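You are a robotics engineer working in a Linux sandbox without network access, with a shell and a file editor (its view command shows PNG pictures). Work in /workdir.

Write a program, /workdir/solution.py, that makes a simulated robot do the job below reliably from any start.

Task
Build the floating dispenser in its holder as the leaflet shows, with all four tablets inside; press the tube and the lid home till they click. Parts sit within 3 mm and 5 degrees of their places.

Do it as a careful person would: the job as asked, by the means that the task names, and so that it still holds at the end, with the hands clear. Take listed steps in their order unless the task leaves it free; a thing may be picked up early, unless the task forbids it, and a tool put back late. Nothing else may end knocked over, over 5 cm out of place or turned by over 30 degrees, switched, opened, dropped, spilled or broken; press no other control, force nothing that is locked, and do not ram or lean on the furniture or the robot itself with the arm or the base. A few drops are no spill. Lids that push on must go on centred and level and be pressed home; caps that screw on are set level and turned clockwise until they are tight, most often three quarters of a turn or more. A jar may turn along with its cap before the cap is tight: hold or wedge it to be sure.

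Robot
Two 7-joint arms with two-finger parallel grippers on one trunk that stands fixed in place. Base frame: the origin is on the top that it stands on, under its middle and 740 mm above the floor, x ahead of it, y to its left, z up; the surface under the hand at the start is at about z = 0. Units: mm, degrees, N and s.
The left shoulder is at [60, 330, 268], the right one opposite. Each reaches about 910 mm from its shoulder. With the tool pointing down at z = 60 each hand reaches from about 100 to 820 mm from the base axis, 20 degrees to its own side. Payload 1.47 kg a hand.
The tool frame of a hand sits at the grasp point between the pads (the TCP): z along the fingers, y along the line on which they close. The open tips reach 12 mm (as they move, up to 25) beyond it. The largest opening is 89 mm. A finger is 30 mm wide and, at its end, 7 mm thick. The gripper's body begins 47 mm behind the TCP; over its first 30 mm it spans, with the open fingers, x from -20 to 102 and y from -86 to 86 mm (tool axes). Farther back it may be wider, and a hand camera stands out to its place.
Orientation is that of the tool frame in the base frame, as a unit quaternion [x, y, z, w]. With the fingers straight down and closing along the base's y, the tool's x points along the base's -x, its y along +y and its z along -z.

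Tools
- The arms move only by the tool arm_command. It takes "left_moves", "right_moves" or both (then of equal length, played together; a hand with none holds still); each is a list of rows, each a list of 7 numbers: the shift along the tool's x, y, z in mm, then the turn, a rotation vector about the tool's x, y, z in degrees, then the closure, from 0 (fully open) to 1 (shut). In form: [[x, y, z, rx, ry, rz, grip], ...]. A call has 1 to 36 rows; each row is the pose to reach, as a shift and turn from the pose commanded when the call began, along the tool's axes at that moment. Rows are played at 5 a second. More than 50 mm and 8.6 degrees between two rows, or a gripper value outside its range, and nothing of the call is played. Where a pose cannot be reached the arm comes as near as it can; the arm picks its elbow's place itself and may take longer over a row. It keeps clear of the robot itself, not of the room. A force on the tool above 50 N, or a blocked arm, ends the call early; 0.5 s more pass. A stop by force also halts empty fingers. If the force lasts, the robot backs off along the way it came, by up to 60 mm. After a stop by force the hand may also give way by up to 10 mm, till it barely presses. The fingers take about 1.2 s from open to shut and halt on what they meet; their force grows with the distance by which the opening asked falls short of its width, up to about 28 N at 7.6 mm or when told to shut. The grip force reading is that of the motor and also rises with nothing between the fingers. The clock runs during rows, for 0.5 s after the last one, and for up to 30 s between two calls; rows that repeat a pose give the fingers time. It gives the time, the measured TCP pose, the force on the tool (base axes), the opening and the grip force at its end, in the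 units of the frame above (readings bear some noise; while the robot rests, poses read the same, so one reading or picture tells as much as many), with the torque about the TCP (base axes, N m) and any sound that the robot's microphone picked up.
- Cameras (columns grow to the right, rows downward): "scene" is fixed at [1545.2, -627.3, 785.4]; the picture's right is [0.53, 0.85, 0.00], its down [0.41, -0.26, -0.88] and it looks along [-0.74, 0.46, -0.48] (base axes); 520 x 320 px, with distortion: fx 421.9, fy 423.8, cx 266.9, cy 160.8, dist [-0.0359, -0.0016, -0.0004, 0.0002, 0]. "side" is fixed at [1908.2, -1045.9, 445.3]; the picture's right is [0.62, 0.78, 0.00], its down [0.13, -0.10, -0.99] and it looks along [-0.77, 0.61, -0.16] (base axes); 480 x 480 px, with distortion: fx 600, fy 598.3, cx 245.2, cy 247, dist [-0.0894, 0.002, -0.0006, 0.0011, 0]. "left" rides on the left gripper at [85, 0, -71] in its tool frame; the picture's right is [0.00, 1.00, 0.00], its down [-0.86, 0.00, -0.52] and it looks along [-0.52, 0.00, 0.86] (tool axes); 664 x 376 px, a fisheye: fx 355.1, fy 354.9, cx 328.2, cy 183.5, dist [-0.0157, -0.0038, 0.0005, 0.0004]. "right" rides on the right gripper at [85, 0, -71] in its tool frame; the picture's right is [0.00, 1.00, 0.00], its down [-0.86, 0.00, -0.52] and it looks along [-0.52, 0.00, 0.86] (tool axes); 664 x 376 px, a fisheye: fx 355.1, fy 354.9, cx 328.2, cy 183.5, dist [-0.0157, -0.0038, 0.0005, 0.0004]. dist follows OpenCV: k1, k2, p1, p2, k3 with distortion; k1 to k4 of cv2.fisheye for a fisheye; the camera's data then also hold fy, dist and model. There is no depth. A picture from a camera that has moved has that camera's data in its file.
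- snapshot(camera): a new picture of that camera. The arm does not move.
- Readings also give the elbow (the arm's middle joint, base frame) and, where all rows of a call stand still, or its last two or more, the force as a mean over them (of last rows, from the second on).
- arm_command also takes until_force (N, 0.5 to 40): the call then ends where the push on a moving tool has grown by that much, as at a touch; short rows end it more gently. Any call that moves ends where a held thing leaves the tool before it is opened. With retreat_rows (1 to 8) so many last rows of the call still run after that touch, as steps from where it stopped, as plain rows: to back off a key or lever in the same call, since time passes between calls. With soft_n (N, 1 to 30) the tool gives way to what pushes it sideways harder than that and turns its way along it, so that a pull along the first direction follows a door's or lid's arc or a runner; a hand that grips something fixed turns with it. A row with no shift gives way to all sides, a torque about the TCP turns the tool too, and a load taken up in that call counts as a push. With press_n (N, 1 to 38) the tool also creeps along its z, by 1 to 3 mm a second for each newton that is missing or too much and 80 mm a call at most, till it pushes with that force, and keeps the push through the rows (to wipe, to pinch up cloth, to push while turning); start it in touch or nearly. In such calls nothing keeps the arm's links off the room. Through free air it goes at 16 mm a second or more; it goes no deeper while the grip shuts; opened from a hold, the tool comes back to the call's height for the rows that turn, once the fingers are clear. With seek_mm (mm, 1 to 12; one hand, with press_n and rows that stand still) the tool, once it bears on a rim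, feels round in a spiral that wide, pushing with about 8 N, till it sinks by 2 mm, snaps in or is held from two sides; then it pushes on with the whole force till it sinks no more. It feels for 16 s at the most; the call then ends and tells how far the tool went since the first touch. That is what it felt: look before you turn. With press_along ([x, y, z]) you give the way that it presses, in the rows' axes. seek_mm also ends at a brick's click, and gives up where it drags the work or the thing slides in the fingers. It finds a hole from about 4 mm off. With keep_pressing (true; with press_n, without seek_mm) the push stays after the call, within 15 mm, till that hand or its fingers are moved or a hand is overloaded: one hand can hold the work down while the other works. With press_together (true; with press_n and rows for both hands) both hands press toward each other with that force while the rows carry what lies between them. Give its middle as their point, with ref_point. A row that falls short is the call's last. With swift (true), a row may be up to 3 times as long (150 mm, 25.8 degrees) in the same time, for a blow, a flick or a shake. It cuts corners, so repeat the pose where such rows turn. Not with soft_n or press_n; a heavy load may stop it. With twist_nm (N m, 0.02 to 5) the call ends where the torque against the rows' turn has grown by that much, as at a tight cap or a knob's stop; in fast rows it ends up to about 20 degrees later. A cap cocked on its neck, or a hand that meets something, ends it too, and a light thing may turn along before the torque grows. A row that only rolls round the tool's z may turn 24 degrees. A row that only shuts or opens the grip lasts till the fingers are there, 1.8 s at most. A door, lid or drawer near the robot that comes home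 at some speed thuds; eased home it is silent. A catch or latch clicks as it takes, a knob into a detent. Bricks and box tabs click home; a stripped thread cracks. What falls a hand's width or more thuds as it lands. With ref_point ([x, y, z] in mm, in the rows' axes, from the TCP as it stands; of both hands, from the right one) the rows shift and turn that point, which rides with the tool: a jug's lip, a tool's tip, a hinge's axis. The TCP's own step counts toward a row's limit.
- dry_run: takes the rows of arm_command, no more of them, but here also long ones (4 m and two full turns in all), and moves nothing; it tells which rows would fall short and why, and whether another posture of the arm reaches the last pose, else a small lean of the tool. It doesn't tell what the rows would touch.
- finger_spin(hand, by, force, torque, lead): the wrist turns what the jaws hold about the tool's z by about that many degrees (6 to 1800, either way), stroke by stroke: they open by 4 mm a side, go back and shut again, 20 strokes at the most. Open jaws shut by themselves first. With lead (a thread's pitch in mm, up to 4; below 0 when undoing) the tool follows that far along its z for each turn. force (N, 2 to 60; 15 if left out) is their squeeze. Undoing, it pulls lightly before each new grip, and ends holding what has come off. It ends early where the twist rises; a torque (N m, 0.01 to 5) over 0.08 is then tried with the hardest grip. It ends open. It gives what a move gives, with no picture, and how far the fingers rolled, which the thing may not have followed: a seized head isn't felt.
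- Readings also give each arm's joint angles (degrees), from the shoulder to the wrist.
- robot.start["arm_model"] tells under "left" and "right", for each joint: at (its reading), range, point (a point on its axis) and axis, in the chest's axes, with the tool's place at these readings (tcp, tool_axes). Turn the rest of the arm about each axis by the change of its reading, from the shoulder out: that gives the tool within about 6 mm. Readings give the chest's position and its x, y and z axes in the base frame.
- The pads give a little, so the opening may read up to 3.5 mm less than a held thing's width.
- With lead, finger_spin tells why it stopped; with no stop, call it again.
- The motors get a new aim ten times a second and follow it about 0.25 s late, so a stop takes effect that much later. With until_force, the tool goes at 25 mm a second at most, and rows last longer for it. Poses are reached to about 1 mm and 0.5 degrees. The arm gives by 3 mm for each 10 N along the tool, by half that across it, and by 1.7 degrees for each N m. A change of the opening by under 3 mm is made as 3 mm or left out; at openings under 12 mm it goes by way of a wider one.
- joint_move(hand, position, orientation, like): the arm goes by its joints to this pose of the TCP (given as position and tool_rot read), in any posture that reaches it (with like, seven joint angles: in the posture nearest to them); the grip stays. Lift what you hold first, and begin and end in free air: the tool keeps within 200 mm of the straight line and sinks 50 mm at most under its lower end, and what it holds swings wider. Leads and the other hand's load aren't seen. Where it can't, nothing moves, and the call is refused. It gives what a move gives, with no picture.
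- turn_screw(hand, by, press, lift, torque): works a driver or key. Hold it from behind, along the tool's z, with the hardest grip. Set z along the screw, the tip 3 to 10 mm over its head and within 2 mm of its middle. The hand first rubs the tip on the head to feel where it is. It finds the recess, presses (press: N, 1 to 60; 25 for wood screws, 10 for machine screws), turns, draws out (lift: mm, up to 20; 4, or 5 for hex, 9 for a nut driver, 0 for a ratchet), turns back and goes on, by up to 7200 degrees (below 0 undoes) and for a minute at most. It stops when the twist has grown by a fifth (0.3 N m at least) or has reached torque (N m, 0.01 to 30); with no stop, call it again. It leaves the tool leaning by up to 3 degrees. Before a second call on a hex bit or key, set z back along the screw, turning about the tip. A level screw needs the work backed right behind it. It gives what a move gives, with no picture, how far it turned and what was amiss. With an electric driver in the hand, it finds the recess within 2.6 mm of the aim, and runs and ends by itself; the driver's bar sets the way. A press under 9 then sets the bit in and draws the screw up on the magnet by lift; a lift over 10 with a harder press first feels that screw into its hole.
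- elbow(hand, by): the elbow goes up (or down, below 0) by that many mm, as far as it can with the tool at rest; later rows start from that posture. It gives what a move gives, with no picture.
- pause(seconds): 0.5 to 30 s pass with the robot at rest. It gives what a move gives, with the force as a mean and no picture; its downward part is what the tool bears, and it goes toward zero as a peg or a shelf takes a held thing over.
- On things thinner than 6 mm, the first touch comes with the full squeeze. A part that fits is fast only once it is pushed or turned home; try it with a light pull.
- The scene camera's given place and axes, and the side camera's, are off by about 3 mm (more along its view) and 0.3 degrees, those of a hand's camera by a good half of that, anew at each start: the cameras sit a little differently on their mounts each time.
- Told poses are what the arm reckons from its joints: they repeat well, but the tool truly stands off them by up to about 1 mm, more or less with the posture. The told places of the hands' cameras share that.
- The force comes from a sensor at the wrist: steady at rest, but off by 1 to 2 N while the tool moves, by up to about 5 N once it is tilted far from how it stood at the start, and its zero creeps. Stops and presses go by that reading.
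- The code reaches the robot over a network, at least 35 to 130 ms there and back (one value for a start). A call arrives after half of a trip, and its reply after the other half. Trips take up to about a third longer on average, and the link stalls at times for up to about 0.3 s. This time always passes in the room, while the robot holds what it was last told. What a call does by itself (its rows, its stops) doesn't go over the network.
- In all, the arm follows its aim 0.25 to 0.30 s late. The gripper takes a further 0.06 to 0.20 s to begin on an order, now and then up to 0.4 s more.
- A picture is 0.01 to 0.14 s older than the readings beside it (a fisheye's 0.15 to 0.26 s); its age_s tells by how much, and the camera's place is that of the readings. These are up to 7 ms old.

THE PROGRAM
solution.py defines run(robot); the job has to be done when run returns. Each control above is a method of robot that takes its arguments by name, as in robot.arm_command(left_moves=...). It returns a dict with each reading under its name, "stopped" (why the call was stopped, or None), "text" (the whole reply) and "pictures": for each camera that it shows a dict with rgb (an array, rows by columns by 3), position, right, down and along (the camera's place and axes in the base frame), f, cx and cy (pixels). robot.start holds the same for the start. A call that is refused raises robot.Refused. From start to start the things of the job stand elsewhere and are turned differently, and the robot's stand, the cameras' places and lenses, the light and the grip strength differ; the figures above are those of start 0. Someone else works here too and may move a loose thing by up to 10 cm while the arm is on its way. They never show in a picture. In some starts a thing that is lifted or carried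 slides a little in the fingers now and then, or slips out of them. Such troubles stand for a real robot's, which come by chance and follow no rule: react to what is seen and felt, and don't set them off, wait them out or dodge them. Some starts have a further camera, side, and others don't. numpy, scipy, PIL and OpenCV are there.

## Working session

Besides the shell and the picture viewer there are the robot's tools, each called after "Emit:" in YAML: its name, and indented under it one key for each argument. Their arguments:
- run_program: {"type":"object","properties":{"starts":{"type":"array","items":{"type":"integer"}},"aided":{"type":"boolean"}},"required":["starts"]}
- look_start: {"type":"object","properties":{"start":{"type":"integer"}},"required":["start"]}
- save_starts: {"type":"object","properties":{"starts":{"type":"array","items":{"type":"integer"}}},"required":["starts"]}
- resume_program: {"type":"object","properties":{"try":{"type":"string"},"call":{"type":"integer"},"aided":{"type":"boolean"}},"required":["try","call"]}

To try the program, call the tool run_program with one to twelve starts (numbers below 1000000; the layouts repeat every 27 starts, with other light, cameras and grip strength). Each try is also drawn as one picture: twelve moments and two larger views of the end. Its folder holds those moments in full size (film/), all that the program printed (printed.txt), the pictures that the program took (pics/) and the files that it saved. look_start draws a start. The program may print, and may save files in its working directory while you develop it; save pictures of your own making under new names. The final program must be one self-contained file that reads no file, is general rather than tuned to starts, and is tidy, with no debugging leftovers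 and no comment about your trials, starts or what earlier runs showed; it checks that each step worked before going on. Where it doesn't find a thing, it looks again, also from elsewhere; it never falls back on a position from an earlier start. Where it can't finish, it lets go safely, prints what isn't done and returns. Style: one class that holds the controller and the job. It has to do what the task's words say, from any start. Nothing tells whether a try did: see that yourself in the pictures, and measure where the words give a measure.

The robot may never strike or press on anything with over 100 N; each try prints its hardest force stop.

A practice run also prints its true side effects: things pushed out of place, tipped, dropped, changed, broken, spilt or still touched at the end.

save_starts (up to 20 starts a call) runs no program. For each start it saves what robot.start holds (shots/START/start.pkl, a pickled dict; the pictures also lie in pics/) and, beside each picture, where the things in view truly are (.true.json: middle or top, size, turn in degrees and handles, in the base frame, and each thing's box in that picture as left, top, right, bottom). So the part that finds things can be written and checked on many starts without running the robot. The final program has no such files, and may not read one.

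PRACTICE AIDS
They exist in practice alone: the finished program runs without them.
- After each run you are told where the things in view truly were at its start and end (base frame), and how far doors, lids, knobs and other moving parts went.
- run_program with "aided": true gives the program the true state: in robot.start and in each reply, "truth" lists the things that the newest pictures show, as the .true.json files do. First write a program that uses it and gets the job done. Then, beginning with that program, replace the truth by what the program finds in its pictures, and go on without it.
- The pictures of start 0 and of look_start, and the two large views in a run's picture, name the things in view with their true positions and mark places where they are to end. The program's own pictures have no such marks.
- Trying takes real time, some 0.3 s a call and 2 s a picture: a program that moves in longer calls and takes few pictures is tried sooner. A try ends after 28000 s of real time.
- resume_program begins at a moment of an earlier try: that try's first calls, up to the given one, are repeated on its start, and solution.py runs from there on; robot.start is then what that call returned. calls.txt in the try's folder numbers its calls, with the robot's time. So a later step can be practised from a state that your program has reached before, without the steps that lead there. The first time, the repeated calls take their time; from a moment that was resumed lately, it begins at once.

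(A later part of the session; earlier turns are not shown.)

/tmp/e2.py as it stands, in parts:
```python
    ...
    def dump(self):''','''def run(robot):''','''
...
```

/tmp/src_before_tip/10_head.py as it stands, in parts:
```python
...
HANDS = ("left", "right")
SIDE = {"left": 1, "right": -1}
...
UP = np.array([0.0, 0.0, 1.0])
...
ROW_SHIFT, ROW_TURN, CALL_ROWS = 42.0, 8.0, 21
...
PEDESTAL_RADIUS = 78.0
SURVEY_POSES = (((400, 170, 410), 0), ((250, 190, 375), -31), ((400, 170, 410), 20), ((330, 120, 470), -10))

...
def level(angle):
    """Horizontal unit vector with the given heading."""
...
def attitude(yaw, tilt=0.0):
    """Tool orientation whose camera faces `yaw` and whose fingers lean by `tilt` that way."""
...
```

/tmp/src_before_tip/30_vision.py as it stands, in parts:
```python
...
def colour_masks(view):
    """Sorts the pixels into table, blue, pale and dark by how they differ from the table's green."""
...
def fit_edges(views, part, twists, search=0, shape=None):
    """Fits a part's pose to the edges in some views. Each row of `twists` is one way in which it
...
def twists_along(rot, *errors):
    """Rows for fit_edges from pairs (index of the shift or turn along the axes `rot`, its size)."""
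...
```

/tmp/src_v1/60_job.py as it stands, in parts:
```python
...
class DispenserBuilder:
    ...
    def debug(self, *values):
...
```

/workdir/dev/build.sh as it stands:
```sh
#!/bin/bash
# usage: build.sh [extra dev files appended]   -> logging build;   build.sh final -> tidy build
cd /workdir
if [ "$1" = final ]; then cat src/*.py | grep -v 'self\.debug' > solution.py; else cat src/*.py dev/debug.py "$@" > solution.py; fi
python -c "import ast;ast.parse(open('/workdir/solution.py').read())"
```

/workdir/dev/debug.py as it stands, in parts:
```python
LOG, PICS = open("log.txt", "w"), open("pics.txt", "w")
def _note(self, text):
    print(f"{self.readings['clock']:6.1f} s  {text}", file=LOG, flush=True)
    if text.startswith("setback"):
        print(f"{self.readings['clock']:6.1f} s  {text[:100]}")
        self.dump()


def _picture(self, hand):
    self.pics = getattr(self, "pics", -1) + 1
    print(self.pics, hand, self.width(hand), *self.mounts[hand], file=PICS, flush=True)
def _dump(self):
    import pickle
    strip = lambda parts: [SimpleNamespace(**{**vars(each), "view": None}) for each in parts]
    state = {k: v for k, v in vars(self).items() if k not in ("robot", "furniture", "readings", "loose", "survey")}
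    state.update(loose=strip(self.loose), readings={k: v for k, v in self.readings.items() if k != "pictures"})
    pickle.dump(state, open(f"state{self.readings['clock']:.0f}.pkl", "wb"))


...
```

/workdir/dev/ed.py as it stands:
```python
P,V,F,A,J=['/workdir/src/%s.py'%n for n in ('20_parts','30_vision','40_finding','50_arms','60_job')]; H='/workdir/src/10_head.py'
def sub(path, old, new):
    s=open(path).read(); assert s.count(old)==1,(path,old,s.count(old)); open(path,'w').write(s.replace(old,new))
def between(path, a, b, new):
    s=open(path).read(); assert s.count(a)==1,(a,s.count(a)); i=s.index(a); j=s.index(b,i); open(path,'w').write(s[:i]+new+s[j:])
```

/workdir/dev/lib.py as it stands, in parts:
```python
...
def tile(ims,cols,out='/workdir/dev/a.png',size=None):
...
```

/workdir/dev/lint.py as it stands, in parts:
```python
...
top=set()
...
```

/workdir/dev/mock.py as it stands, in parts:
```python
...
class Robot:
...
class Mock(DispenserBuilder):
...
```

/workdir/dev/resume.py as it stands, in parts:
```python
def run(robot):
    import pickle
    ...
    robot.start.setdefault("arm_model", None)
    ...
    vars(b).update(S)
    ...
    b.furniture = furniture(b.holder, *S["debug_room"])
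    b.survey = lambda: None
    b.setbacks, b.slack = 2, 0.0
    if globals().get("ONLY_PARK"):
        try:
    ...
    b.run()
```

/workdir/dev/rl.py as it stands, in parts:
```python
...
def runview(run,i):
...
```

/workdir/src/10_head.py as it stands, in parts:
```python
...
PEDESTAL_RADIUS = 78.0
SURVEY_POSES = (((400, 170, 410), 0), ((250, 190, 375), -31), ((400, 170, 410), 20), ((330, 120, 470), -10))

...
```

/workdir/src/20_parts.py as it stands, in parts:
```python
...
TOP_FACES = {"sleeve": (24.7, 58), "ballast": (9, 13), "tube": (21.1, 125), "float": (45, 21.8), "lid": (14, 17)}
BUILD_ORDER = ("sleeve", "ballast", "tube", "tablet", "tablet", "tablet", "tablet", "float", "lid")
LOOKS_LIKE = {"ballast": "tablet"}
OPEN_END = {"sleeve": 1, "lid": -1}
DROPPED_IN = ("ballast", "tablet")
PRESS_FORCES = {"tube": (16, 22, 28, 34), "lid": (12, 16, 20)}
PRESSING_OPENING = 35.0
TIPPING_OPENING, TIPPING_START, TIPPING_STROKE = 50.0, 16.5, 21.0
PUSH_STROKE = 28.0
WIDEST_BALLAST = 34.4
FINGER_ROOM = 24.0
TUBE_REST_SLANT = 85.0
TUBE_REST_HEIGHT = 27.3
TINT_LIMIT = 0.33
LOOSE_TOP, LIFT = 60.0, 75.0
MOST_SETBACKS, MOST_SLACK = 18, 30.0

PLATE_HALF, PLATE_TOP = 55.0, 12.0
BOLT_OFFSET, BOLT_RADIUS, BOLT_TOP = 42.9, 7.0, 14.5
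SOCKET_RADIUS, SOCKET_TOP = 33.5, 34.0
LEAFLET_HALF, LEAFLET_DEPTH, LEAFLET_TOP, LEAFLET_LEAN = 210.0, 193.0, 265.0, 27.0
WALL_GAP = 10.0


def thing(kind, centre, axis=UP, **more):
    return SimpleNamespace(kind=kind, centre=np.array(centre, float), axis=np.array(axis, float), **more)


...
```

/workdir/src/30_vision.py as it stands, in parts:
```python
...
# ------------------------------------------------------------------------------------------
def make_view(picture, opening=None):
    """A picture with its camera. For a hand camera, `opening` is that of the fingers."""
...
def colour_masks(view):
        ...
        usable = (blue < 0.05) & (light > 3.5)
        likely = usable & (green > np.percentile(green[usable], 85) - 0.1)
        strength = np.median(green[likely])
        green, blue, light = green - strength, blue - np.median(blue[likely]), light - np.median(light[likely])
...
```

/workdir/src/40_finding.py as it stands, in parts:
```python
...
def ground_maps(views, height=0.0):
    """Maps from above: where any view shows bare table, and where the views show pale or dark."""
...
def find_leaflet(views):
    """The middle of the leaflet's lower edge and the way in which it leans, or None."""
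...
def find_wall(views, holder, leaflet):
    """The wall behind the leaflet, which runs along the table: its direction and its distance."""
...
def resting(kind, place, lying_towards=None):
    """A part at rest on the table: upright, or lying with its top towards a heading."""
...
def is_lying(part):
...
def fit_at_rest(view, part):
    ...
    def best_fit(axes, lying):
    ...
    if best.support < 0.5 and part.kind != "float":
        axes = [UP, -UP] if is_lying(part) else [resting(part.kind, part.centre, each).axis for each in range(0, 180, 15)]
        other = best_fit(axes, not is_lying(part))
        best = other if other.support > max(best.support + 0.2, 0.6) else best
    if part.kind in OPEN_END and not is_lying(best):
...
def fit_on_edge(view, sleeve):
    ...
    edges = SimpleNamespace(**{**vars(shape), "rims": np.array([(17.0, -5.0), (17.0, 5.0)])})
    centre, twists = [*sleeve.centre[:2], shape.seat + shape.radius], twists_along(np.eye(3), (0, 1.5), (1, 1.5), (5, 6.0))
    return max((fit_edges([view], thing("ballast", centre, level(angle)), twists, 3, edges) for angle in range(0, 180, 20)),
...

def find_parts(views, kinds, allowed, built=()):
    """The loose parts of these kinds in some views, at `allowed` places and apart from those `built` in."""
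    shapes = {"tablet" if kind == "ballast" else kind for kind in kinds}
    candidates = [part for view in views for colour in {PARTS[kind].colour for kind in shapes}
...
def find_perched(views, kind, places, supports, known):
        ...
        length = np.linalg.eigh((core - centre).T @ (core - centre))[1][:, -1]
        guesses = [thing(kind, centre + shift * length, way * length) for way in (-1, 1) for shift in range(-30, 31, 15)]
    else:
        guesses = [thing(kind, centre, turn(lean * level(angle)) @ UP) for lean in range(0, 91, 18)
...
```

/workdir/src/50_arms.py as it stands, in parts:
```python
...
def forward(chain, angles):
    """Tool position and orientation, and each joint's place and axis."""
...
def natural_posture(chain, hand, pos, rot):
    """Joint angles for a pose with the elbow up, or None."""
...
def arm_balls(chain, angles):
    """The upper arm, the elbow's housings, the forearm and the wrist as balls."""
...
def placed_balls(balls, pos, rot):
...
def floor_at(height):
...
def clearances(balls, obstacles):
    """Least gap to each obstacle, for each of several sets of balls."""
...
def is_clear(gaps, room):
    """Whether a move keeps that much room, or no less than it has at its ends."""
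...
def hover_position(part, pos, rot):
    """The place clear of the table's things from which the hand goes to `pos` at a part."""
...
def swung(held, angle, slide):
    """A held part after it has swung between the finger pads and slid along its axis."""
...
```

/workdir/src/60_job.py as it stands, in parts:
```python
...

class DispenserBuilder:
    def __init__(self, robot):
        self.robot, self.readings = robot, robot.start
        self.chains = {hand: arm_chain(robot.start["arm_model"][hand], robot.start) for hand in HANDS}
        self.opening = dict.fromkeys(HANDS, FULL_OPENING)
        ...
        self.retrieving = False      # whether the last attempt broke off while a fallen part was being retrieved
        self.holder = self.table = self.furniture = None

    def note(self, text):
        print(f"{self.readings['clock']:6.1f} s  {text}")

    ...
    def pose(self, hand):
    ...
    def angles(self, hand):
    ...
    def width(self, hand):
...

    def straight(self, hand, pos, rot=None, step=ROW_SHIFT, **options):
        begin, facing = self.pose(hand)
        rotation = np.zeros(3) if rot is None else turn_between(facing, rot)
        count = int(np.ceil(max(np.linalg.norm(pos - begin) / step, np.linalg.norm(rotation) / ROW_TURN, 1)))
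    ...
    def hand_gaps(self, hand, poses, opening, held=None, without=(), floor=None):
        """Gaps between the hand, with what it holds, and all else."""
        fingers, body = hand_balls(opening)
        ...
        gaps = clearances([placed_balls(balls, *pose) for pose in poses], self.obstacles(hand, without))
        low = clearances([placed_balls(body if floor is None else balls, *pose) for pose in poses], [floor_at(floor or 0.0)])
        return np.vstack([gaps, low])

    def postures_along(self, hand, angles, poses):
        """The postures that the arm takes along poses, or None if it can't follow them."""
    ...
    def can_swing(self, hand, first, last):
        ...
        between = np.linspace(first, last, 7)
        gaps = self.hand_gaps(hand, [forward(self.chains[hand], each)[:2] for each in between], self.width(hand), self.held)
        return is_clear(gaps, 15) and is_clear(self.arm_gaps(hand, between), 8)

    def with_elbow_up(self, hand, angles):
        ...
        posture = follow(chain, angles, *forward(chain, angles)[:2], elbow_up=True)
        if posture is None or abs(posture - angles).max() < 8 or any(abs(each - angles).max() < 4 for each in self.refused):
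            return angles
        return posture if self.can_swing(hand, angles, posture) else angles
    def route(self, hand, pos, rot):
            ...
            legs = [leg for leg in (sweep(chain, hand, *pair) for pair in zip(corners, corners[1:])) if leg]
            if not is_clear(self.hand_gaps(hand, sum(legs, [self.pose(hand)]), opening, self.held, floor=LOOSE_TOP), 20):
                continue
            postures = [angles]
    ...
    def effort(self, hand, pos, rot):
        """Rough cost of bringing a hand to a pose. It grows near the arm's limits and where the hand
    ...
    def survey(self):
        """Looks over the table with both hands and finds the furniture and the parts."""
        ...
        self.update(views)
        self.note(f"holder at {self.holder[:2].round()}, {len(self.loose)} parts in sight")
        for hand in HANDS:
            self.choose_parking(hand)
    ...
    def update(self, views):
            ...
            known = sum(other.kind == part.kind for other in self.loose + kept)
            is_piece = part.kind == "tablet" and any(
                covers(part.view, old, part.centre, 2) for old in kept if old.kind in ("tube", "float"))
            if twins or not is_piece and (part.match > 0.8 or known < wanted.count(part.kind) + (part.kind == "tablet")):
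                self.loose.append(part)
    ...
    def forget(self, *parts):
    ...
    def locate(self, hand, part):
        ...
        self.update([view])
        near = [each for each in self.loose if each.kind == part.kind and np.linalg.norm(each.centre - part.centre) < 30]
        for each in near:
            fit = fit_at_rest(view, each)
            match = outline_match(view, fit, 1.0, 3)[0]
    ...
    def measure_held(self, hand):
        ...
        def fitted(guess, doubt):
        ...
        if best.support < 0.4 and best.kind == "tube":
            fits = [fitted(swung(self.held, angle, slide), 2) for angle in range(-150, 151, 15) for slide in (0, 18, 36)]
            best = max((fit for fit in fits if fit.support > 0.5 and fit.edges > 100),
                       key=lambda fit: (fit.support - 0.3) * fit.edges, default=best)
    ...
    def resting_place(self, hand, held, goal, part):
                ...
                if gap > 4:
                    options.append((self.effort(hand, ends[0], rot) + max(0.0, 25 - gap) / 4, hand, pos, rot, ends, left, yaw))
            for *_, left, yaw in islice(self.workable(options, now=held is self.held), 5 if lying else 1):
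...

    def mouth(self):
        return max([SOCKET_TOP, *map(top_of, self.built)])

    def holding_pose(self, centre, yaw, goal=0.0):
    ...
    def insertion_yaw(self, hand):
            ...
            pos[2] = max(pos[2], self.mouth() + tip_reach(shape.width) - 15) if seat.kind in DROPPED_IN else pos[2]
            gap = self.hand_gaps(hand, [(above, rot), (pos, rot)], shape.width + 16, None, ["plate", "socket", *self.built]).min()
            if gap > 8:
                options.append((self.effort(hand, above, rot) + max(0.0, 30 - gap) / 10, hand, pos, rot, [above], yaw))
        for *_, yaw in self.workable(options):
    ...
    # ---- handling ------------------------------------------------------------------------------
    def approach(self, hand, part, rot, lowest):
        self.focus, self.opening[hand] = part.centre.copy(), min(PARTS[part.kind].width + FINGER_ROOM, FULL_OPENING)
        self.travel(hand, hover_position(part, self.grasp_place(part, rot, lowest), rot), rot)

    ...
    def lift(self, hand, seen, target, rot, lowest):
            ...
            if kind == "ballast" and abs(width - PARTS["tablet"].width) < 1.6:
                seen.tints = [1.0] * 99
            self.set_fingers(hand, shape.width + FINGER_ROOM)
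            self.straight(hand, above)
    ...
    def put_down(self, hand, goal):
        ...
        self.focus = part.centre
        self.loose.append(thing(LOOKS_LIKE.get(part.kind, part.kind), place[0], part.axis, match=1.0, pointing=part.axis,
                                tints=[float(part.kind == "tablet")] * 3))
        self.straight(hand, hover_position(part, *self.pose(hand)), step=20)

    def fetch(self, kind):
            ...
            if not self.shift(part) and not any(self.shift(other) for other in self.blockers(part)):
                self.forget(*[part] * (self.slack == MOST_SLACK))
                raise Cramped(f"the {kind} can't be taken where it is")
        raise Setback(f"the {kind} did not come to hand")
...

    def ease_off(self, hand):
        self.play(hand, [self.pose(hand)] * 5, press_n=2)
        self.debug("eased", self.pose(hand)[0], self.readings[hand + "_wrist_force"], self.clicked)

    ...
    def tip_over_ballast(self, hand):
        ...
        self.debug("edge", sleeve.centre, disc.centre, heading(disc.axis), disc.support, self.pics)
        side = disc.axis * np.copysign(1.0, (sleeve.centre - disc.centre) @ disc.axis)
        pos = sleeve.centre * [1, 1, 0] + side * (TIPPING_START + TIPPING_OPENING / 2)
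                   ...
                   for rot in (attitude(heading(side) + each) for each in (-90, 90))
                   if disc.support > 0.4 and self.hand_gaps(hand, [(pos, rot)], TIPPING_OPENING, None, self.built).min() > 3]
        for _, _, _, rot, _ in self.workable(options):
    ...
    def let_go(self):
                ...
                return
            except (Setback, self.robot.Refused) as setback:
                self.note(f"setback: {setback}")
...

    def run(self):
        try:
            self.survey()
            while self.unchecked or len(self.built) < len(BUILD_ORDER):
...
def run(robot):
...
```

```bash
cd /workdir; cp -r src /tmp/src_before_tidy; python - <<'EOF'
exec(open('/workdir/dev/ed.py').read())
sub(F,'''        axes = [UP, -UP] if is_lying(part) else [resting(part.kind, part.centre, each).axis for each in range(0, 180, 15)]
        other = best_fit(axes, not is_lying(part))
''','''        sideways = [resting(part.kind, part.centre, angle).axis for angle in range(0, 180, 15)]
        other = best_fit([UP, -UP], False) if is_lying(part) else best_fit(sideways, True)
''')
between(F,'''    centre, twists = [*sleeve.centre''','''

def find_parts''','''    centre = [*sleeve.centre[:2], shape.seat + shape.radius]
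    twists = twists_along(np.eye(3), (0, 1.5), (1, 1.5), (5, 6.0))
    fits = (fit_edges([view], thing("ballast", centre, level(angle)), twists, 3, edges) for angle in range(0, 180, 20))
    return max(fits, key=lambda fit: fit.support)
''')
sub(F,'''        guesses = [thing(kind, centre + shift * length, way * length) for way in (-1, 1) for shift in range(-30, 31, 15)]''',
'''        guesses = [thing(kind, centre + shift * length, way * length)
                   for way in (-1, 1) for shift in range(-30, 31, 15)]''')
sub(J,'''        low = clearances([placed_balls(body if floor is None else balls, *pose) for pose in poses], [floor_at(floor or 0.0)])
        return np.vstack([gaps, low])''','''        lifted = [placed_balls(body if floor is None else balls, *pose) for pose in poses]
        return np.vstack([gaps, clearances(lifted, [floor_at(floor or 0.0)])])''')
sub(J,'''        """Gaps between the hand, with what it holds, and all else."""''','''        """Gaps between the hand, with what it holds, and all else. The fingers may come down to the
        table, unless a `floor` is given that they are to stay above."""''')
sub(J,'''        gaps = self.hand_gaps(hand, [forward(self.chains[hand], each)[:2] for each in between], self.width(hand), self.held)
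''','''        poses = [forward(self.chains[hand], each)[:2] for each in between]
        gaps = self.hand_gaps(hand, poses, self.width(hand), self.held)
''')
sub(J,'''        if posture is None or abs(posture - angles).max() < 8 or any(abs(each - angles).max() < 4 for each in self.refused):
''','''        was_refused = any(abs(each - angles).max() < 4 for each in self.refused)
        if posture is None or abs(posture - angles).max() < 8 or was_refused:
''')
sub(J,'''            if not is_clear(self.hand_gaps(hand, sum(legs, [self.pose(hand)]), opening, self.held, floor=LOOSE_TOP), 20):
''','''            poses = sum(legs, [self.pose(hand)])
            if not is_clear(self.hand_gaps(hand, poses, opening, self.held, floor=LOOSE_TOP), 20):
''')
sub(J,'''            is_piece = part.kind == "tablet" and any(''','''            is_missing = known < wanted.count(part.kind) + (part.kind == "tablet")
            is_piece = part.kind == "tablet" and any(''')
sub(J,'''            if twins or not is_piece and (part.match > 0.8 or known < wanted.count(part.kind) + (part.kind == "tablet")):''','''            if twins or (not is_piece and (part.match > 0.8 or is_missing)):''')
sub(J,'''        near = [each for each in self.loose if each.kind == part.kind and np.linalg.norm(each.centre - part.centre) < 30]
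''','''        near = [each for each in self.loose
                if each.kind == part.kind and np.linalg.norm(each.centre - part.centre) < 30]
''')
sub(J,'''            fits = [fitted(swung(self.held, angle, slide), 2) for angle in range(-150, 151, 15) for slide in (0, 18, 36)]''',
'''            fits = [fitted(swung(self.held, angle, slide), 2)
                    for angle in range(-150, 151, 15) for slide in (0, 18, 36)]''')
sub(J,'''                    options.append((self.effort(hand, ends[0], rot) + max(0.0, 25 - gap) / 4, hand, pos, rot, ends, left, yaw))''',
'''                    cost = self.effort(hand, ends[0], rot) + max(0.0, 25 - gap) / 4
                    options.append((cost, hand, pos, rot, ends, left, yaw))''')
sub(J,'''            gap = self.hand_gaps(hand, [(above, rot), (pos, rot)], shape.width + 16, None, ["plate", "socket", *self.built]).min()
''','''            gap = self.hand_gaps(hand, [(above, rot), (pos, rot)], shape.width + 16,
                                 without=["plate", "socket", *self.built]).min()
''')
between(J,'''        self.loose.append(thing(LOOKS_LIKE''','''        self.straight(hand, hover_position(part, *self.pose''','''        self.loose.append(thing(LOOKS_LIKE.get(part.kind, part.kind), place[0], part.axis,
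                                match=1.0, pointing=part.axis, tints=[float(part.kind == "tablet")] * 3))
''')
sub(J,'''        side = disc.axis * np.copysign(''','''        if disc.support <= 0.4:
            return False
        side = disc.axis * np.copysign(''')
sub(J,'''if disc.support > 0.4 and self.hand_gaps(hand, [(pos, rot)], TIPPING_OPENING, None, self.built).min() > 3]''','''if self.hand_gaps(hand, [(pos, rot)], TIPPING_OPENING, without=self.built).min() > 3]''')
sub(J,'''        self.note(f"holder at {self.holder[:2].round()}, {len(self.loose)} parts in sight")
''','''        self.debug("holder", self.holder, len(self.loose))
''')
sub(J,'''                seen.tints = [1.0] * 99
''','''                seen.tints = [1.0] * 99   # by its width it is a tablet, whatever later views make of its tint
''')
sub(J,'''                self.forget(*[part] * (self.slack == MOST_SLACK))
''','''                if self.slack == MOST_SLACK:
                    self.forget(part)
''')
# unusable pictures
sub(J,'''        self.holder = self.table = self.furniture = None
''','''        self.holder = self.table = self.furniture = None
        # The last three are raised where a picture shows too little to measure anything in it.
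        self.mishaps = (Setback, robot.Refused, ValueError, IndexError, cv2.error)
''')
s=open(J).read(); assert s.count("except (Setback, self.robot.Refused) as setback")==3; open(J,'w').write(s.replace("except (Setback, self.robot.Refused) as setback","except self.mishaps as setback"))
sub(J,'''class DispenserBuilder:
''','''class DispenserBuilder:
    """Drives the robot and keeps track of the job. One hand works at a time while the other is parked."""

''')
# docstrings
sub(J,'''    def straight(self, hand, pos, rot=None, step=ROW_SHIFT, **options):
''','''    def straight(self, hand, pos, rot=None, step=ROW_SHIFT, **options):
        """Goes to a pose along a straight line, in rows of at most `step`."""
''')
sub(J,'''    def approach(self, hand, part, rot, lowest):
''','''    def approach(self, hand, part, rot, lowest):
        """Brings the open hand over a part."""
''')
sub(J,'''    def mouth(self):
''','''    def mouth(self):
        """The height over which the next part has to be brought in."""
''')
sub(J,'''    def ease_off(self, hand):
''','''    def ease_off(self, hand):
        """Takes the load off the hand before it lets go or draws back."""
''')
sub(J,'''    def run(self):
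''','''    def run(self):
        """Builds the dispenser, going on after each setback, and tells what is not done."""
''')
# constants
between(P,'''BUILD_ORDER = (''','''

def thing(''','''BUILD_ORDER = ("sleeve", "ballast", "tube", "tablet", "tablet", "tablet", "tablet", "float", "lid")
LOOKS_LIKE = {"ballast": "tablet"}      # both are found as pale discs, then told apart by tint and width
TINT_LIMIT, WIDEST_BALLAST = 0.33, 34.4
OPEN_END = {"sleeve": 1, "lid": -1}     # which way along its axis a cup is open
DROPPED_IN = ("ballast", "tablet")      # the fingers don't fit in beside these
TUBE_REST_SLANT, TUBE_REST_HEIGHT = 85.0, 27.3   # the lying tube rests on its flange and one end

# Handling
PRESS_FORCES = {"tube": (16, 22, 28, 34), "lid": (12, 16, 20)}
PRESSING_OPENING = 35.0
TIPPING_OPENING, TIPPING_START, TIPPING_STROKE = 50.0, 16.5, 21.0   # for the ballast on its edge in the sleeve
PUSH_STROKE = 28.0                      # for a disc on its edge on the table
FINGER_ROOM = 24.0                      # how much wider than a part the fingers open
LOOSE_TOP, LIFT = 60.0, 75.0            # the height that carried things keep above, and how far they are lifted
MOST_SETBACKS, MOST_SLACK = 18, 30.0

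# The holder, the leaflet's stand and the wall behind the table
PLATE_HALF, PLATE_TOP = 55.0, 12.0
BOLT_OFFSET, BOLT_RADIUS, BOLT_TOP = 42.9, 7.0, 14.5
SOCKET_RADIUS, SOCKET_TOP = 33.5, 34.0
LEAFLET_HALF, LEAFLET_DEPTH, LEAFLET_TOP, LEAFLET_LEAN = 210.0, 193.0, 265.0, 27.0
WALL_GAP = 10.0
''')
sub(P,'''def thing(kind, centre, axis=UP, **more):
''','''def thing(kind, centre, axis=UP, **more):
    """A part at a place; its axis points from its foot to its top."""
''')
sub(H,'''SURVEY_POSES = (''','''# Places (for the left hand; mirrored for the right) and tilts from which the table is first looked over.
SURVEY_POSES = (''')
sub('/workdir/dev/debug.py','''("robot", "furniture", "readings", "loose", "survey")''','''("robot", "furniture", "readings", "loose", "survey", "mishaps")''')
sub('/workdir/dev/debug.py','''        self.dump()
''','''        self.dump()
        import sys, traceback
        if isinstance(sys.exc_info()[1], (ValueError, IndexError, cv2.error)):
            print("ODD ERROR"); traceback.print_exc(file=LOG)
''')
sub('/workdir/dev/resume.py','''    b.survey = lambda: None
''','''    b.survey, b.mishaps = lambda: None, (Setback, robot.Refused)
''')
EOF
bash dev/build.sh final; python dev/lint.py; grep -n "def __init__" -A22 src/60_job.py | head -30; sed -n '/def run(self)/,$p' src/60_job.py; bash dev/build.sh
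```

```text
lines 2116 long []
unused top set()
unused methods []
unused methods []
unused methods []
unused methods []
attrs stored only set()
unused local ground_maps {'count'}
words []
19:    def __init__(self, robot):
20-        self.robot, self.readings = robot, robot.start
21-        self.chains = {hand: arm_chain(robot.start["arm_model"][hand], robot.start) for hand in HANDS}
22-        self.opening = dict.fromkeys(HANDS, FULL_OPENING)
23-        self.mounts = {hand: np.zeros(6) for hand in HANDS}
24-        self.calibrated = set()
25-        self.sockets = {}            # the dispenser's axis, as each hand has seen it since the last step
26-        self.parking, self.parked_arm = {}, {}
27-        self.active = None           # the hand that is away from its parking place
28-        self.held = None             # the part in the active hand, in the tool frame
29-        self.loose, self.built = [], []
30-        self.unchecked = None        # the hand that has yet to see the last of the built parts in its place
31-        self.clicked = False         # since the last part went in
32-        self.setbacks = 0            # likewise
33-        self.slack = 0.0             # how much of the room kept round the robot itself may be used up
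34-        self.faults = []             # what is amiss with the parts that are in
35-        self.barred = []             # poses at which a hand was held up
36-        self.refused = []            # postures from which the elbow could not be set right
37-        self.chance = np.random.default_rng(0)
38-        self.focus = np.zeros(3)     # where a missing part is looked for first
39-        self.retrieving = False      # whether the last attempt broke off while a fallen part was being retrieved
40-        self.holder = self.table = self.furniture = None
41-        # The last three are raised where a picture shows too little to measure anything in it.
    def run(self):
        """Builds the dispenser, going on after each setback, and tells what is not done."""
        try:
            self.survey()
            while self.unchecked or len(self.built) < len(BUILD_ORDER):
                try:
                    self.advance()
                except self.mishaps as setback:
                    self.note(f"setback: {setback}")
                    self.setbacks += 1
                    self.slack = min(self.slack + 10 * isinstance(setback, Cramped), MOST_SLACK)
                    if self.setbacks > MOST_SETBACKS:
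                        raise
        except self.mishaps as setback:
            print(f"Stopped: {setback}.")
        undone = [f"the {kind} is not in" for kind in BUILD_ORDER[len(self.built) - bool(self.unchecked):]]
        undone += self.faults
        self.let_go()
        print("Not done: " + "; ".join(undone) + "." if undone else "Done: the dispenser is built.")


def run(robot):
    DispenserBuilder(robot).run()
```

```bash
cd /workdir; sed -n 1,30p dev/mock.py | cut -c1-200; cat > /tmp/q.py <<'EOF'
exec(open('/workdir/dev/st.py').read())
def outer(ch,hand,a): 
    B=arm_balls(ch,a); return (SIDE[hand]*B[:,1]+B[:,3]).max()
for n in (7,9,27,5,17,19,16,20):
    r=Robot(n); m=Mock(r); out=[]
    for hand in HANDS:
        ch=m.chains[hand]; a=m.angles(hand); row=[outer(ch,hand,a)]
        pos,rot=m.pose(hand); P=m.postures_along(hand,a,[(p,rot) for p in np.linspace(pos,np.maximum(pos,[-1e9,-1e9,330]),4)]); a=P[-1]; row.append(max(outer(ch,hand,x) for x in P))
        for place,tilt in SURVEY_POSES:
            b=natural_posture(ch,hand,np.array(place,float)*[1,SIDE[hand],1],attitude(0.,tilt))
            row.append(max(outer(ch,hand,x) for x in np.linspace(a,b,9)[1:])); a=b
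        out.append(np.round(row))
    print(n,*out)
EOF
python /tmp/q.py
```

```text
# offline planner check: kinematics + true places, no vision
import os; os.chdir('/tmp')
exec(open('/workdir/dev/sv.py').read())
ROOMS=pickle.load(open('/workdir/dev/rooms.pkl','rb'))
class Robot:
    class Refused(Exception): pass
    def __init__(s,n):
        s.start=start(n%27); s.st=dict(s.start); s.ch={h:arm_chain(s.start['arm_model'][h],s.start) for h in HANDS}; s.rows=0; s.calls=0; s.jm=0
    def reply(s,h,pos,rot,q):
        s.st=dict(s.st); s.st.update({h+'_position':pos.tolist(),h+'_tool_rot':Rotation.from_matrix(rot).as_quat().tolist(),h+'_joint angles':q.tolist(),'stopped':None,'text':''}); s.calls+=1; return 
    def arm_command(s,**k):
        h='left' if 'left_moves' in k else 'right'; p=np.array(s.st[h+'_position']); R=Rotation.from_quat(s.st[h+'_tool_rot']).as_matrix(); q=np.array(s.st[h+'_joint angles'],float); last=np.zeros(7)
        for r in np.array(k[h+'_moves']):
            assert np.linalg.norm(r[:3]-last[:3])<=50 and np.linalg.norm(turn_between(turn(last[3:6]),turn(r[3:6])))<=8.6,(r,last)
            last=r; P,Q=p+R@r[:3],R@turn(r[3:6]); q2=follow(s.ch[h],q,P,Q)
            if q2 is None: print('   UNREACH',h,P,q)
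            else: q=q2
            s.st['clock']+=.2
        s.st['clock']+=.6; s.st[h+'_gripper_width']=89*(1-r[6]) if r[6]<1 else s.w
        st=s.reply(h,P,Q,q)
        if 'press_n' in k: st['text']='heard: snap'
        return st
    def joint_move(s,hand,position,orientation,like):
        s.jm+=1; s.st['clock']+=2
        return s.reply(hand,np.array(position),Rotation.from_quat(orientation).as_matrix(),np.array(like))
class Mock(DispenserBuilder):
    def survey(s):
        H,L,W=ROOMS[s.n]; s.holder=H; s.furniture=furniture(H,L,W)
        f=f'/tmp/table{s.n}.npy'
        if not os.path.exists(f): np.save(f,cv2.convexHull(GROUND[ground_maps(survey(s.n)[:4])['table']>0].astype(np.float32)))
7 [480. 480. 478. 470. 499. 493.] [519. 519. 508. 447. 477. 471.]
9 [473. 474. 472. 470. 499. 493.] [433. 434. 441. 447. 477. 471.]
27 [474. 476. 474. 470. 499. 493.] [488. 488. 482. 447. 477. 471.]
5 [516. 516. 509. 470. 499. 493.] [496. 500. 492. 447. 478. 471.]
17 [509. 509. 501. 470. 499. 493.] [523. 523. 512. 447. 477. 471.]
19 [505. 505. 500. 470. 499. 493.] [524. 524. 514. 447. 477. 471.]
16 [542. 542. 532. 470. 499. 493.] [456. 456. 454. 447. 478. 472.]
20 [462. 464. 464. 470. 499. 493.] [513. 513. 503. 447. 477. 471.]
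```

```bash
cd /workdir; cat > /tmp/q.py <<'EOF'
exec(open('/workdir/dev/st.py').read())
def outer(ch,hand,a): 
    B=arm_balls(ch,a); return (SIDE[hand]*B[:,1]+B[:,3]).max()
m=Mock(Robot(7)); hand='left'; ch=m.chains[hand]
a0=natural_posture(ch,hand,np.array([250,190,375.]),attitude(0.,-31))
for place,tilt in (((400,170,410),0),((460,230,410),20),((480,200,410),20),((500,200,410),20),((450,260,410),20),((400,240,470),-10),((380,260,470),-10),((420,220,470),-10),((440,200,470),-10)):
    b=natural_posture(ch,hand,np.array(place,float),attitude(0.,tilt))
    print(place,tilt,None if b is None else (b.round(),round(outer(ch,hand,b)),round(max(outer(ch,hand,x) for x in np.linspace(a0,b,9)))))
EOF
python /tmp/q.py
```

```text
(400, 170, 410) 0 (array([  25.,  -18.,    0.,  105.,   -0.,   93., -155.]), 460, 470)
(460, 230, 410) 20 (array([  17.,  -27.,    0.,  119.,   -6.,   69., -162.]), 472, 472)
(480, 200, 410) 20 (array([  21.,  -21.,    0.,  115.,   -7.,   68., -158.]), 466, 470)
(500, 200, 410) 20 (array([  20.,  -18.,    0.,  112.,   -7.,   67., -159.]), 459, 470)
(450, 260, 410) 20 (array([  13.,  -30.,   -0.,  122.,   -5.,   69., -167.]), 471, 472)
(400, 240, 470) -10 (array([  13.,   -9.,    0.,   85.,    2.,  114., -166.]), 447, 470)
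(380, 260, 470) -10 (array([  11.,  -13.,    0.,   89.,    2.,  114., -169.]), 452, 470)
(420, 220, 470) -10 (array([  15.,   -4.,    0.,   79.,    3.,  114., -164.]), 440, 470)
(440, 200, 470) -10 (array([  17.,    1.,    0.,   73.,    3.,  115., -162.]), 430, 470)
```

```bash
cd /workdir; python - <<'EOF'
exec(open('/workdir/dev/ed.py').read())
sub(H,"((400, 170, 410), 20), ((330, 120, 470), -10))","((480, 200, 410), 20), ((400, 240, 470), -10))")
EOF
cat > dev/spare.py <<'EOF'

_find = find_holder
def find_holder(views):
    return _find(views) if len(views) >= 8 else None


def run(robot):
    b = DispenserBuilder(robot)
    b.survey()
    print(b.holder.round(1), b.debug_room, [(p.kind, p.centre[:2].round().tolist()) for p in b.loose])
EOF
bash dev/build.sh dev/spare.py
```

```text
(no output)
```

Emit:
run_program:
  starts: [7,22]
  aided: true

```text
start 7: the program ran to its end; ended at 35 s after 21 calls; force stops 0; side effects: none; picture: runs/061_start7/film.png
truly, at the start (base frame, mm): flow sleeve middle [478.0, 115.0, 29.0], turned 83.0 degrees; ballast weight middle [286.0, -80.0, 7.0], turned -10.0 degrees; biofilm tablet middle [738.0, -78.0, 8.0], turned 157.0 degrees; biofilm tablet middle [364.0, -22.0, 8.0], turned 163.0 degrees; biofilm tablet middle [400.0, -200.0, 8.0], turned 113.0 degrees; biofilm tablet middle [673.0, 33.0, 8.0], turned 80.0 degrees; float middle [268.0, 158.0, 19.0], turned 56.0 degrees; tablet tube middle [595.0, -194.0, 27.0], turned 150.0 degrees; dispenser lid middle [623.0, 113.0, 9.0], turned 33.0 degrees; leaflet middle [592.0, 342.0, 133.0], turned 1.0 degrees
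truly, at the end (base frame, mm): flow sleeve middle [478.0, 115.0, 29.0], turned 83.0 degrees; ballast weight middle [286.0, -80.0, 7.0], turned -10.0 degrees; biofilm tablet middle [738.0, -78.0, 8.0], turned 157.0 degrees; biofilm tablet middle [364.0, -22.0, 8.0], turned 163.0 degrees; biofilm tablet middle [400.0, -200.0, 8.0], turned 113.0 degrees; biofilm tablet middle [673.0, 33.0, 8.0], turned 80.0 degrees; float middle [268.0, 158.0, 19.0], turned 56.0 degrees; tablet tube middle [595.0, -194.0, 27.0], turned 150.0 degrees; dispenser lid middle [623.0, 113.0, 9.0], turned 33.0 degrees; leaflet middle [592.0, 342.0, 133.0], turned 1.0 degrees
[495. -20.   0.] (array([595. , 245. ,  91.5]), (array([0., 1., 0.]), np.float64(480.0))) [('tablet', [671.0, 31.0]), ('tablet', [398.0, -201.0]), ('tablet', [361.0, -28.0]), ('tablet', [282.0, -86.0]), ('lid', [624.0, 113.0]), ('float', [265.0, 152.0]), ('tablet', [733.0, -81.0]), ('tube', [598.0, -199.0]), ('sleeve', [476.0, 113.0]), ('tablet', [-28.0, -355.0])]

start 22: the program crashed; ended at 29 s after 18 calls; force stops 0; side effects: none; picture: runs/061_start22/film.png
truly, at the start (base frame, mm): flow sleeve middle [504.0, -298.0, 29.0], turned 120.0 degrees; ballast weight middle [272.0, -200.0, 7.0], turned 133.0 degrees; biofilm tablet middle [334.0, -71.0, 8.0], turned -115.0 degrees; biofilm tablet middle [482.0, -57.0, 8.0], turned -74.0 degrees; biofilm tablet middle [548.0, -157.0, 8.0], turned 165.0 degrees; biofilm tablet middle [642.0, -244.0, 8.0], turned -32.0 degrees; float middle [191.0, 208.0, 19.0], turned 11.0 degrees; tablet tube middle [192.0, -78.0, 27.0], turned 59.0 degrees; dispenser lid middle [462.0, -440.0, 9.0], turned 1.0 degrees; leaflet middle [682.0, 12.0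, 133.0], turned -55.0 degrees
truly, at the end (base frame, mm): flow sleeve middle [504.0, -298.0, 29.0], turned 120.0 degrees; ballast weight middle [272.0, -200.0, 7.0], turned 133.0 degrees; biofilm tablet middle [334.0, -71.0, 8.0], turned -115.0 degrees; biofilm tablet middle [482.0, -57.0, 8.0], turned -74.0 degrees; biofilm tablet middle [548.0, -157.0, 8.0], turned 165.0 degrees; biofilm tablet middle [642.0, -244.0, 8.0], turned -32.0 degrees; float middle [191.0, 208.0, 19.0], turned 11.0 degrees; tablet tube middle [192.0, -78.0, 27.0], turned 59.0 degrees; dispenser lid middle [462.0, -440.0, 9.0], turned 1.0 degrees
Traceback (most recent call last):
  File "solution.py", line 2197, in run
    b.survey()
    ~~~~~~~~^^
  File "solution.py", line 1427, in survey
    raise Setback("the holder and the leaflet were not both found")
<run_path>.Setback: the holder and the leaflet were not both found
```

```bash
cd /workdir; cat > /tmp/q.py <<'EOF'
exec(open('/workdir/dev/rl.py').read())
_bm=best_match; LASTS=[]
def best_match(*a):
    r=_bm(*a); LASTS.append(r); return r
def scores(V):
    LASTS.clear(); find_holder(V); find_leaflet(V); return [(round(float(s),2),p.tolist(),float(y)) for s,p,y in LASTS]
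for run in('061_start22','061_start7'):
    V=[runview(run,i) for i in range(8)]
    for k in(4,6,8): print(run,k,scores(V[:k]))
from multiprocessing import Pool
runs=[os.path.basename(d) for d in sorted(glob.glob('/workdir/runs/*_start1[0-9][0-9]')) if os.path.exists(d+'/pics.txt') and os.path.exists(d+'/log.txt') and 'holder at' in open(d+'/log.txt').read()]
runs=list({r.split('_')[1]:r for r in runs}.values())
def one(run):
    try: return run,scores([runview(run,i) for i in range(4)])
    except Exception as e: return run,None
with Pool(2) as P: R=[r for r in P.map(one,runs) if r[1]]
print(len(R))
print('holder',sorted((r[1][0][0],int(r[0].split('start')[1])%27) for r in R)[:12])
print('leaflet',sorted((r[1][1][0],int(r[0].split('start')[1])%27) for r in R)[:12])
V=[runview('061_start22',i) for i in range(8)]
ims=[]
for k in(4,8):
    m=ground_maps(V[:k]); ims.append(cv2.resize((np.dstack([m['pale'],np.maximum(m['pale'],m['table']*.5),np.maximum(m['pale'],m['dark']*.6)])[::-1,::-1]*255).astype(np.uint8),None,fx=1.7,fy=1.7))
tile(ims,2)
EOF
python /tmp/q.py
```

```text
061_start22 4 [(0.93, [405.0, -155.0], -44.0), (0.87, [600.0, -40.0], 34.5)]
061_start22 6 [(0.93, [405.0, -155.0], -44.0), (0.73, [205.0, -565.0], -135.0)]
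061_start22 8 [(0.92, [405.0, -155.0], -44.0), (0.73, [240.0, -600.0], -135.0)]
061_start7 4 [(0.97, [500.0, -20.0], 0.0), (0.85, [595.0, 245.0], 91.5)]
061_start7 6 [(0.98, [500.0, -20.0], 0.0), (0.87, [595.0, 245.0], 91.5)]
061_start7 8 [(0.97, [495.0, -20.0], 0.0), (0.89, [595.0, 245.0], 91.5)]
72
holder [(0.88, 15), (0.89, 15), (0.9, 15), (0.91, 23), (0.92, 19), (0.93, 19), (0.93, 22), (0.94, 0), (0.94, 4), (0.94, 6), (0.94, 6), (0.94, 11)]
leaflet [(0.84, 0), (0.84, 5), (0.84, 7), (0.84, 9), (0.85, 0), (0.85, 0), (0.85, 7), (0.85, 7), (0.85, 9), (0.85, 12), (0.85, 19), (0.86, 6)]
```

View /workdir/dev/a.png

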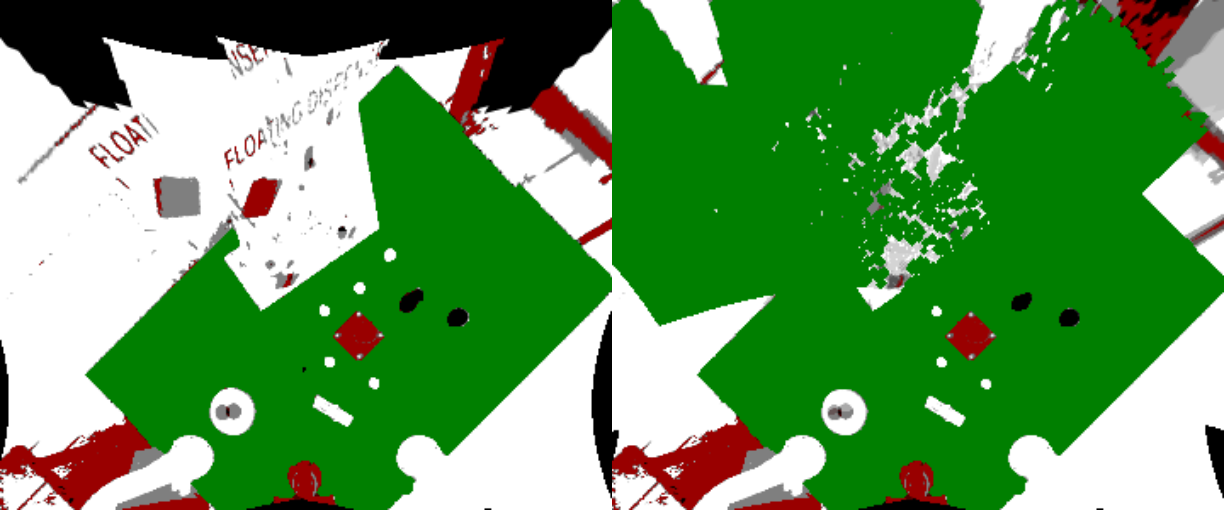

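```bash
cd /workdir; cat > /tmp/q.py <<'EOF'
exec(open('/workdir/dev/rl.py').read())
def stats(v):
    logs=np.log(cv2.GaussianBlur(v.rgb,(0,0),1.3)+4); green=2*logs[...,1]-logs[...,0]-logs[...,2]; blue=logs[...,2]-logs[...,1]; light=np.log(v.smooth.mean(-1)+4)
    u=(blue<.05)&(light>3.5); g=green[u]; out=[]
    for p in(85,95,98):
        t=np.percentile(g,p); out.append(np.median(g[g>t-.1]))
    return out+[colour_masks(v)['table'].mean()]
for run in('061_start22','061_start7'):
    print(run); print(np.array([stats(runview(run,i)) for i in range(8)]).T)
from multiprocessing import Pool
runs=[os.path.basename(d) for d in sorted(glob.glob('/workdir/runs/056_start*')+glob.glob('/workdir/runs/060_*'))]
def one(run):
    n=min(len(open(f'/workdir/runs/{run}/pics.txt').readlines()),130)
    return run,np.array([stats(runview(run,i)) for i in range(n)])
with Pool(2) as P: R=P.map(one,runs)
for run,X in R:
    med=np.median(X[:,0]); print(run,len(X),'median',med.round(2),'p85 rel',(np.percentile(X[:,0],[0,100])/med).round(2),'p95 rel',(np.percentile(X[:,1],[0,100])/med).round(2),'p98',(np.percentile(X[:,2],[0,100])/med).round(2),'share min',X[:,3].min().round(2),X[:4,3].min().round(2))
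EOF
python /tmp/q.py
```

```text
061_start22
[[0.32 0.33 0.32 0.33 0.08 0.33 0.32 0.33]
 [0.32 0.33 0.32 0.33 0.3  0.33 0.32 0.33]
 [0.32 0.33 0.32 0.33 0.3  0.33 0.32 0.33]
 [0.41 0.53 0.56 0.58 0.83 0.31 0.44 0.56]]
061_start7
[[0.3  0.31 0.3  0.31 0.3  0.31 0.3  0.31]
 [0.3  0.31 0.3  0.31 0.3  0.31 0.3  0.31]
 [0.3  0.31 0.3  0.31 0.3  0.31 0.3  0.31]
 [0.49 0.44 0.53 0.52 0.38 0.33 0.47 0.4 ]]
056_start171 74 median 0.27 p85 rel [0.96 1.03] p95 rel [0.96 1.03] p98 [0.96 1.03] share min 0.42 0.45
056_start172 64 median 0.31 p85 rel [0.97 1.06] p95 rel [0.97 1.06] p98 [0.97 1.91] share min 0.25 0.45
056_start173 56 median 0.35 p85 rel [0.89 1.05] p95 rel [0.89 1.05] p98 [0.89 1.54] share min 0.36 0.43
056_start174 53 median 0.34 p85 rel [0.96 1.11] p95 rel [0.96 1.11] p98 [0.97 1.11] share min 0.37 0.44
056_start175 64 median 0.3 p85 rel [0.96 1.17] p95 rel [0.96 1.18] p98 [0.96 2.04] share min 0.17 0.39
056_start176 58 median 0.36 p85 rel [0.97 1.1 ] p95 rel [0.97 1.1 ] p98 [0.97 1.59] share min 0.4 0.44
056_start177 64 median 0.35 p85 rel [0.89 1.05] p95 rel [0.89 1.05] p98 [0.9  1.46] share min 0.18 0.45
056_start178 59 median 0.32 p85 rel [0.9  1.04] p95 rel [0.9  1.04] p98 [0.9  1.04] share min 0.44 0.44
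056_start179 130 median 0.29 p85 rel [0.63 1.16] p95 rel [0.92 1.92] p98 [0.92 2.55] share min 0.35 0.41
056_start180 62 median 0.34 p85 rel [0.96 1.1 ] p95 rel [0.96 1.1 ] p98 [0.96 1.1 ] share min 0.41 0.41
056_start181 63 median 0.3 p85 rel [0.94 1.04] p95 rel [0.94 1.04] p98 [0.94 1.86] share min 0.33 0.51
056_start182 53 median 0.29 p85 rel [0.97 1.02] p95 rel [0.97 1.03] p98 [0.97 1.04] share min 0.4 0.4
060_start2 105 median 0.3 p85 rel [0.93 1.19] p95 rel [0.93 1.19] p98 [0.93 1.19] share min 0.19 0.42
060_start3 95 median 0.33 p85 rel [0.92 1.06] p95 rel [0.92 1.06] p98 [0.92 1.06] share min 0.24 0.44
060_start5 97 median 0.32 p85 rel [0.32 1.05] p95 rel [0.95 1.12] p98 [0.96 1.51] share min 0.16 0.45
060_start6 116 median 0.34 p85 rel [0.25 1.12] p95 rel [0.96 1.12] p98 [0.96 1.52] share min 0.15 0.45
060_start7 97 median 0.31 p85 rel [0.95 1.05] p95 rel [0.95 1.05] p98 [0.95 1.05] share min 0.23 0.44
```

```bash
cd /workdir; python - <<'EOF'
exec(open('/workdir/dev/ed.py').read())
sub(V,'''        likely = usable & (green > np.percentile(green[usable], 85) - 0.1)
''','''        likely = usable & (green > np.clip(LEAST_GREEN, *np.percentile(green[usable], [85, 98]) - 0.1))
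''')
sub(V,'''def make_view(picture''','''LEAST_GREEN = 0.17   # keeps the wall from being taken for the table where little of the table shows


def make_view(picture''')
EOF
cat > /tmp/q.py <<'EOF'
exec(open('/workdir/dev/rl.py').read())
_bm=best_match; LASTS=[]
def best_match(*a):
    r=_bm(*a); LASTS.append(r); return r
def scores(V):
    LASTS.clear(); h=find_holder(V); l=find_leaflet(V); return [(round(float(s),2),p.tolist(),float(y)) for s,p,y in LASTS],find_wall(V,h,l)
for run in('061_start22','061_start7'):
    V=[runview(run,i) for i in range(8)]
    for k in(4,6,8): print(run,k,scores(V[:k]))
# table green over all runs
out=[]
for d in sorted(glob.glob('/workdir/runs/*_start1[0-9][0-9]')):
    if not os.path.exists(d+'/pics.txt'): continue
    for i in(0,1):
        try: v=runview(os.path.basename(d),i)
        except Exception: continue
        logs=np.log(cv2.GaussianBlur(v.rgb,(0,0),1.3)+4); g=2*logs[...,1]-logs[...,0]-logs[...,2]; t=colour_masks(v)['table']; out.append((np.median(g[t]),np.percentile(g,85)))
print(len(out),np.percentile(out,[0,2,50,98,100],axis=0).T)
EOF
python /tmp/q.py; bash dev/build.sh
```

```text
061_start22 4 ([(0.93, [405.0, -155.0], -44.0), (0.87, [600.0, -40.0], 34.5)], (array([0.69, 0.72, 0.  ]), np.float64(673.7152902291068)))
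061_start22 6 ([(0.93, [405.0, -155.0], -44.0), (0.87, [605.0, -45.0], 36.0)], (array([0.69, 0.72, 0.  ]), np.float64(675.6325739620659)))
061_start22 8 ([(0.92, [405.0, -155.0], -44.0), (0.89, [605.0, -45.0], 36.0)], (array([0.69, 0.72, 0.  ]), np.float64(676.6641016964592)))
061_start7 4 ([(0.97, [500.0, -20.0], 0.0), (0.85, [595.0, 245.0], 91.5)], (array([0., 1., 0.]), np.float64(475.0)))
061_start7 6 ([(0.98, [500.0, -20.0], 0.0), (0.87, [595.0, 245.0], 91.5)], (array([0., 1., 0.]), np.float64(475.0)))
061_start7 8 ([(0.97, [495.0, -20.0], 0.0), (0.89, [595.0, 245.0], 91.5)], (array([0., 1., 0.]), np.float64(480.0)))
164 [[0.24 0.26 0.33 0.39 0.4 ]
 [0.24 0.27 0.34 0.39 0.41]]
```

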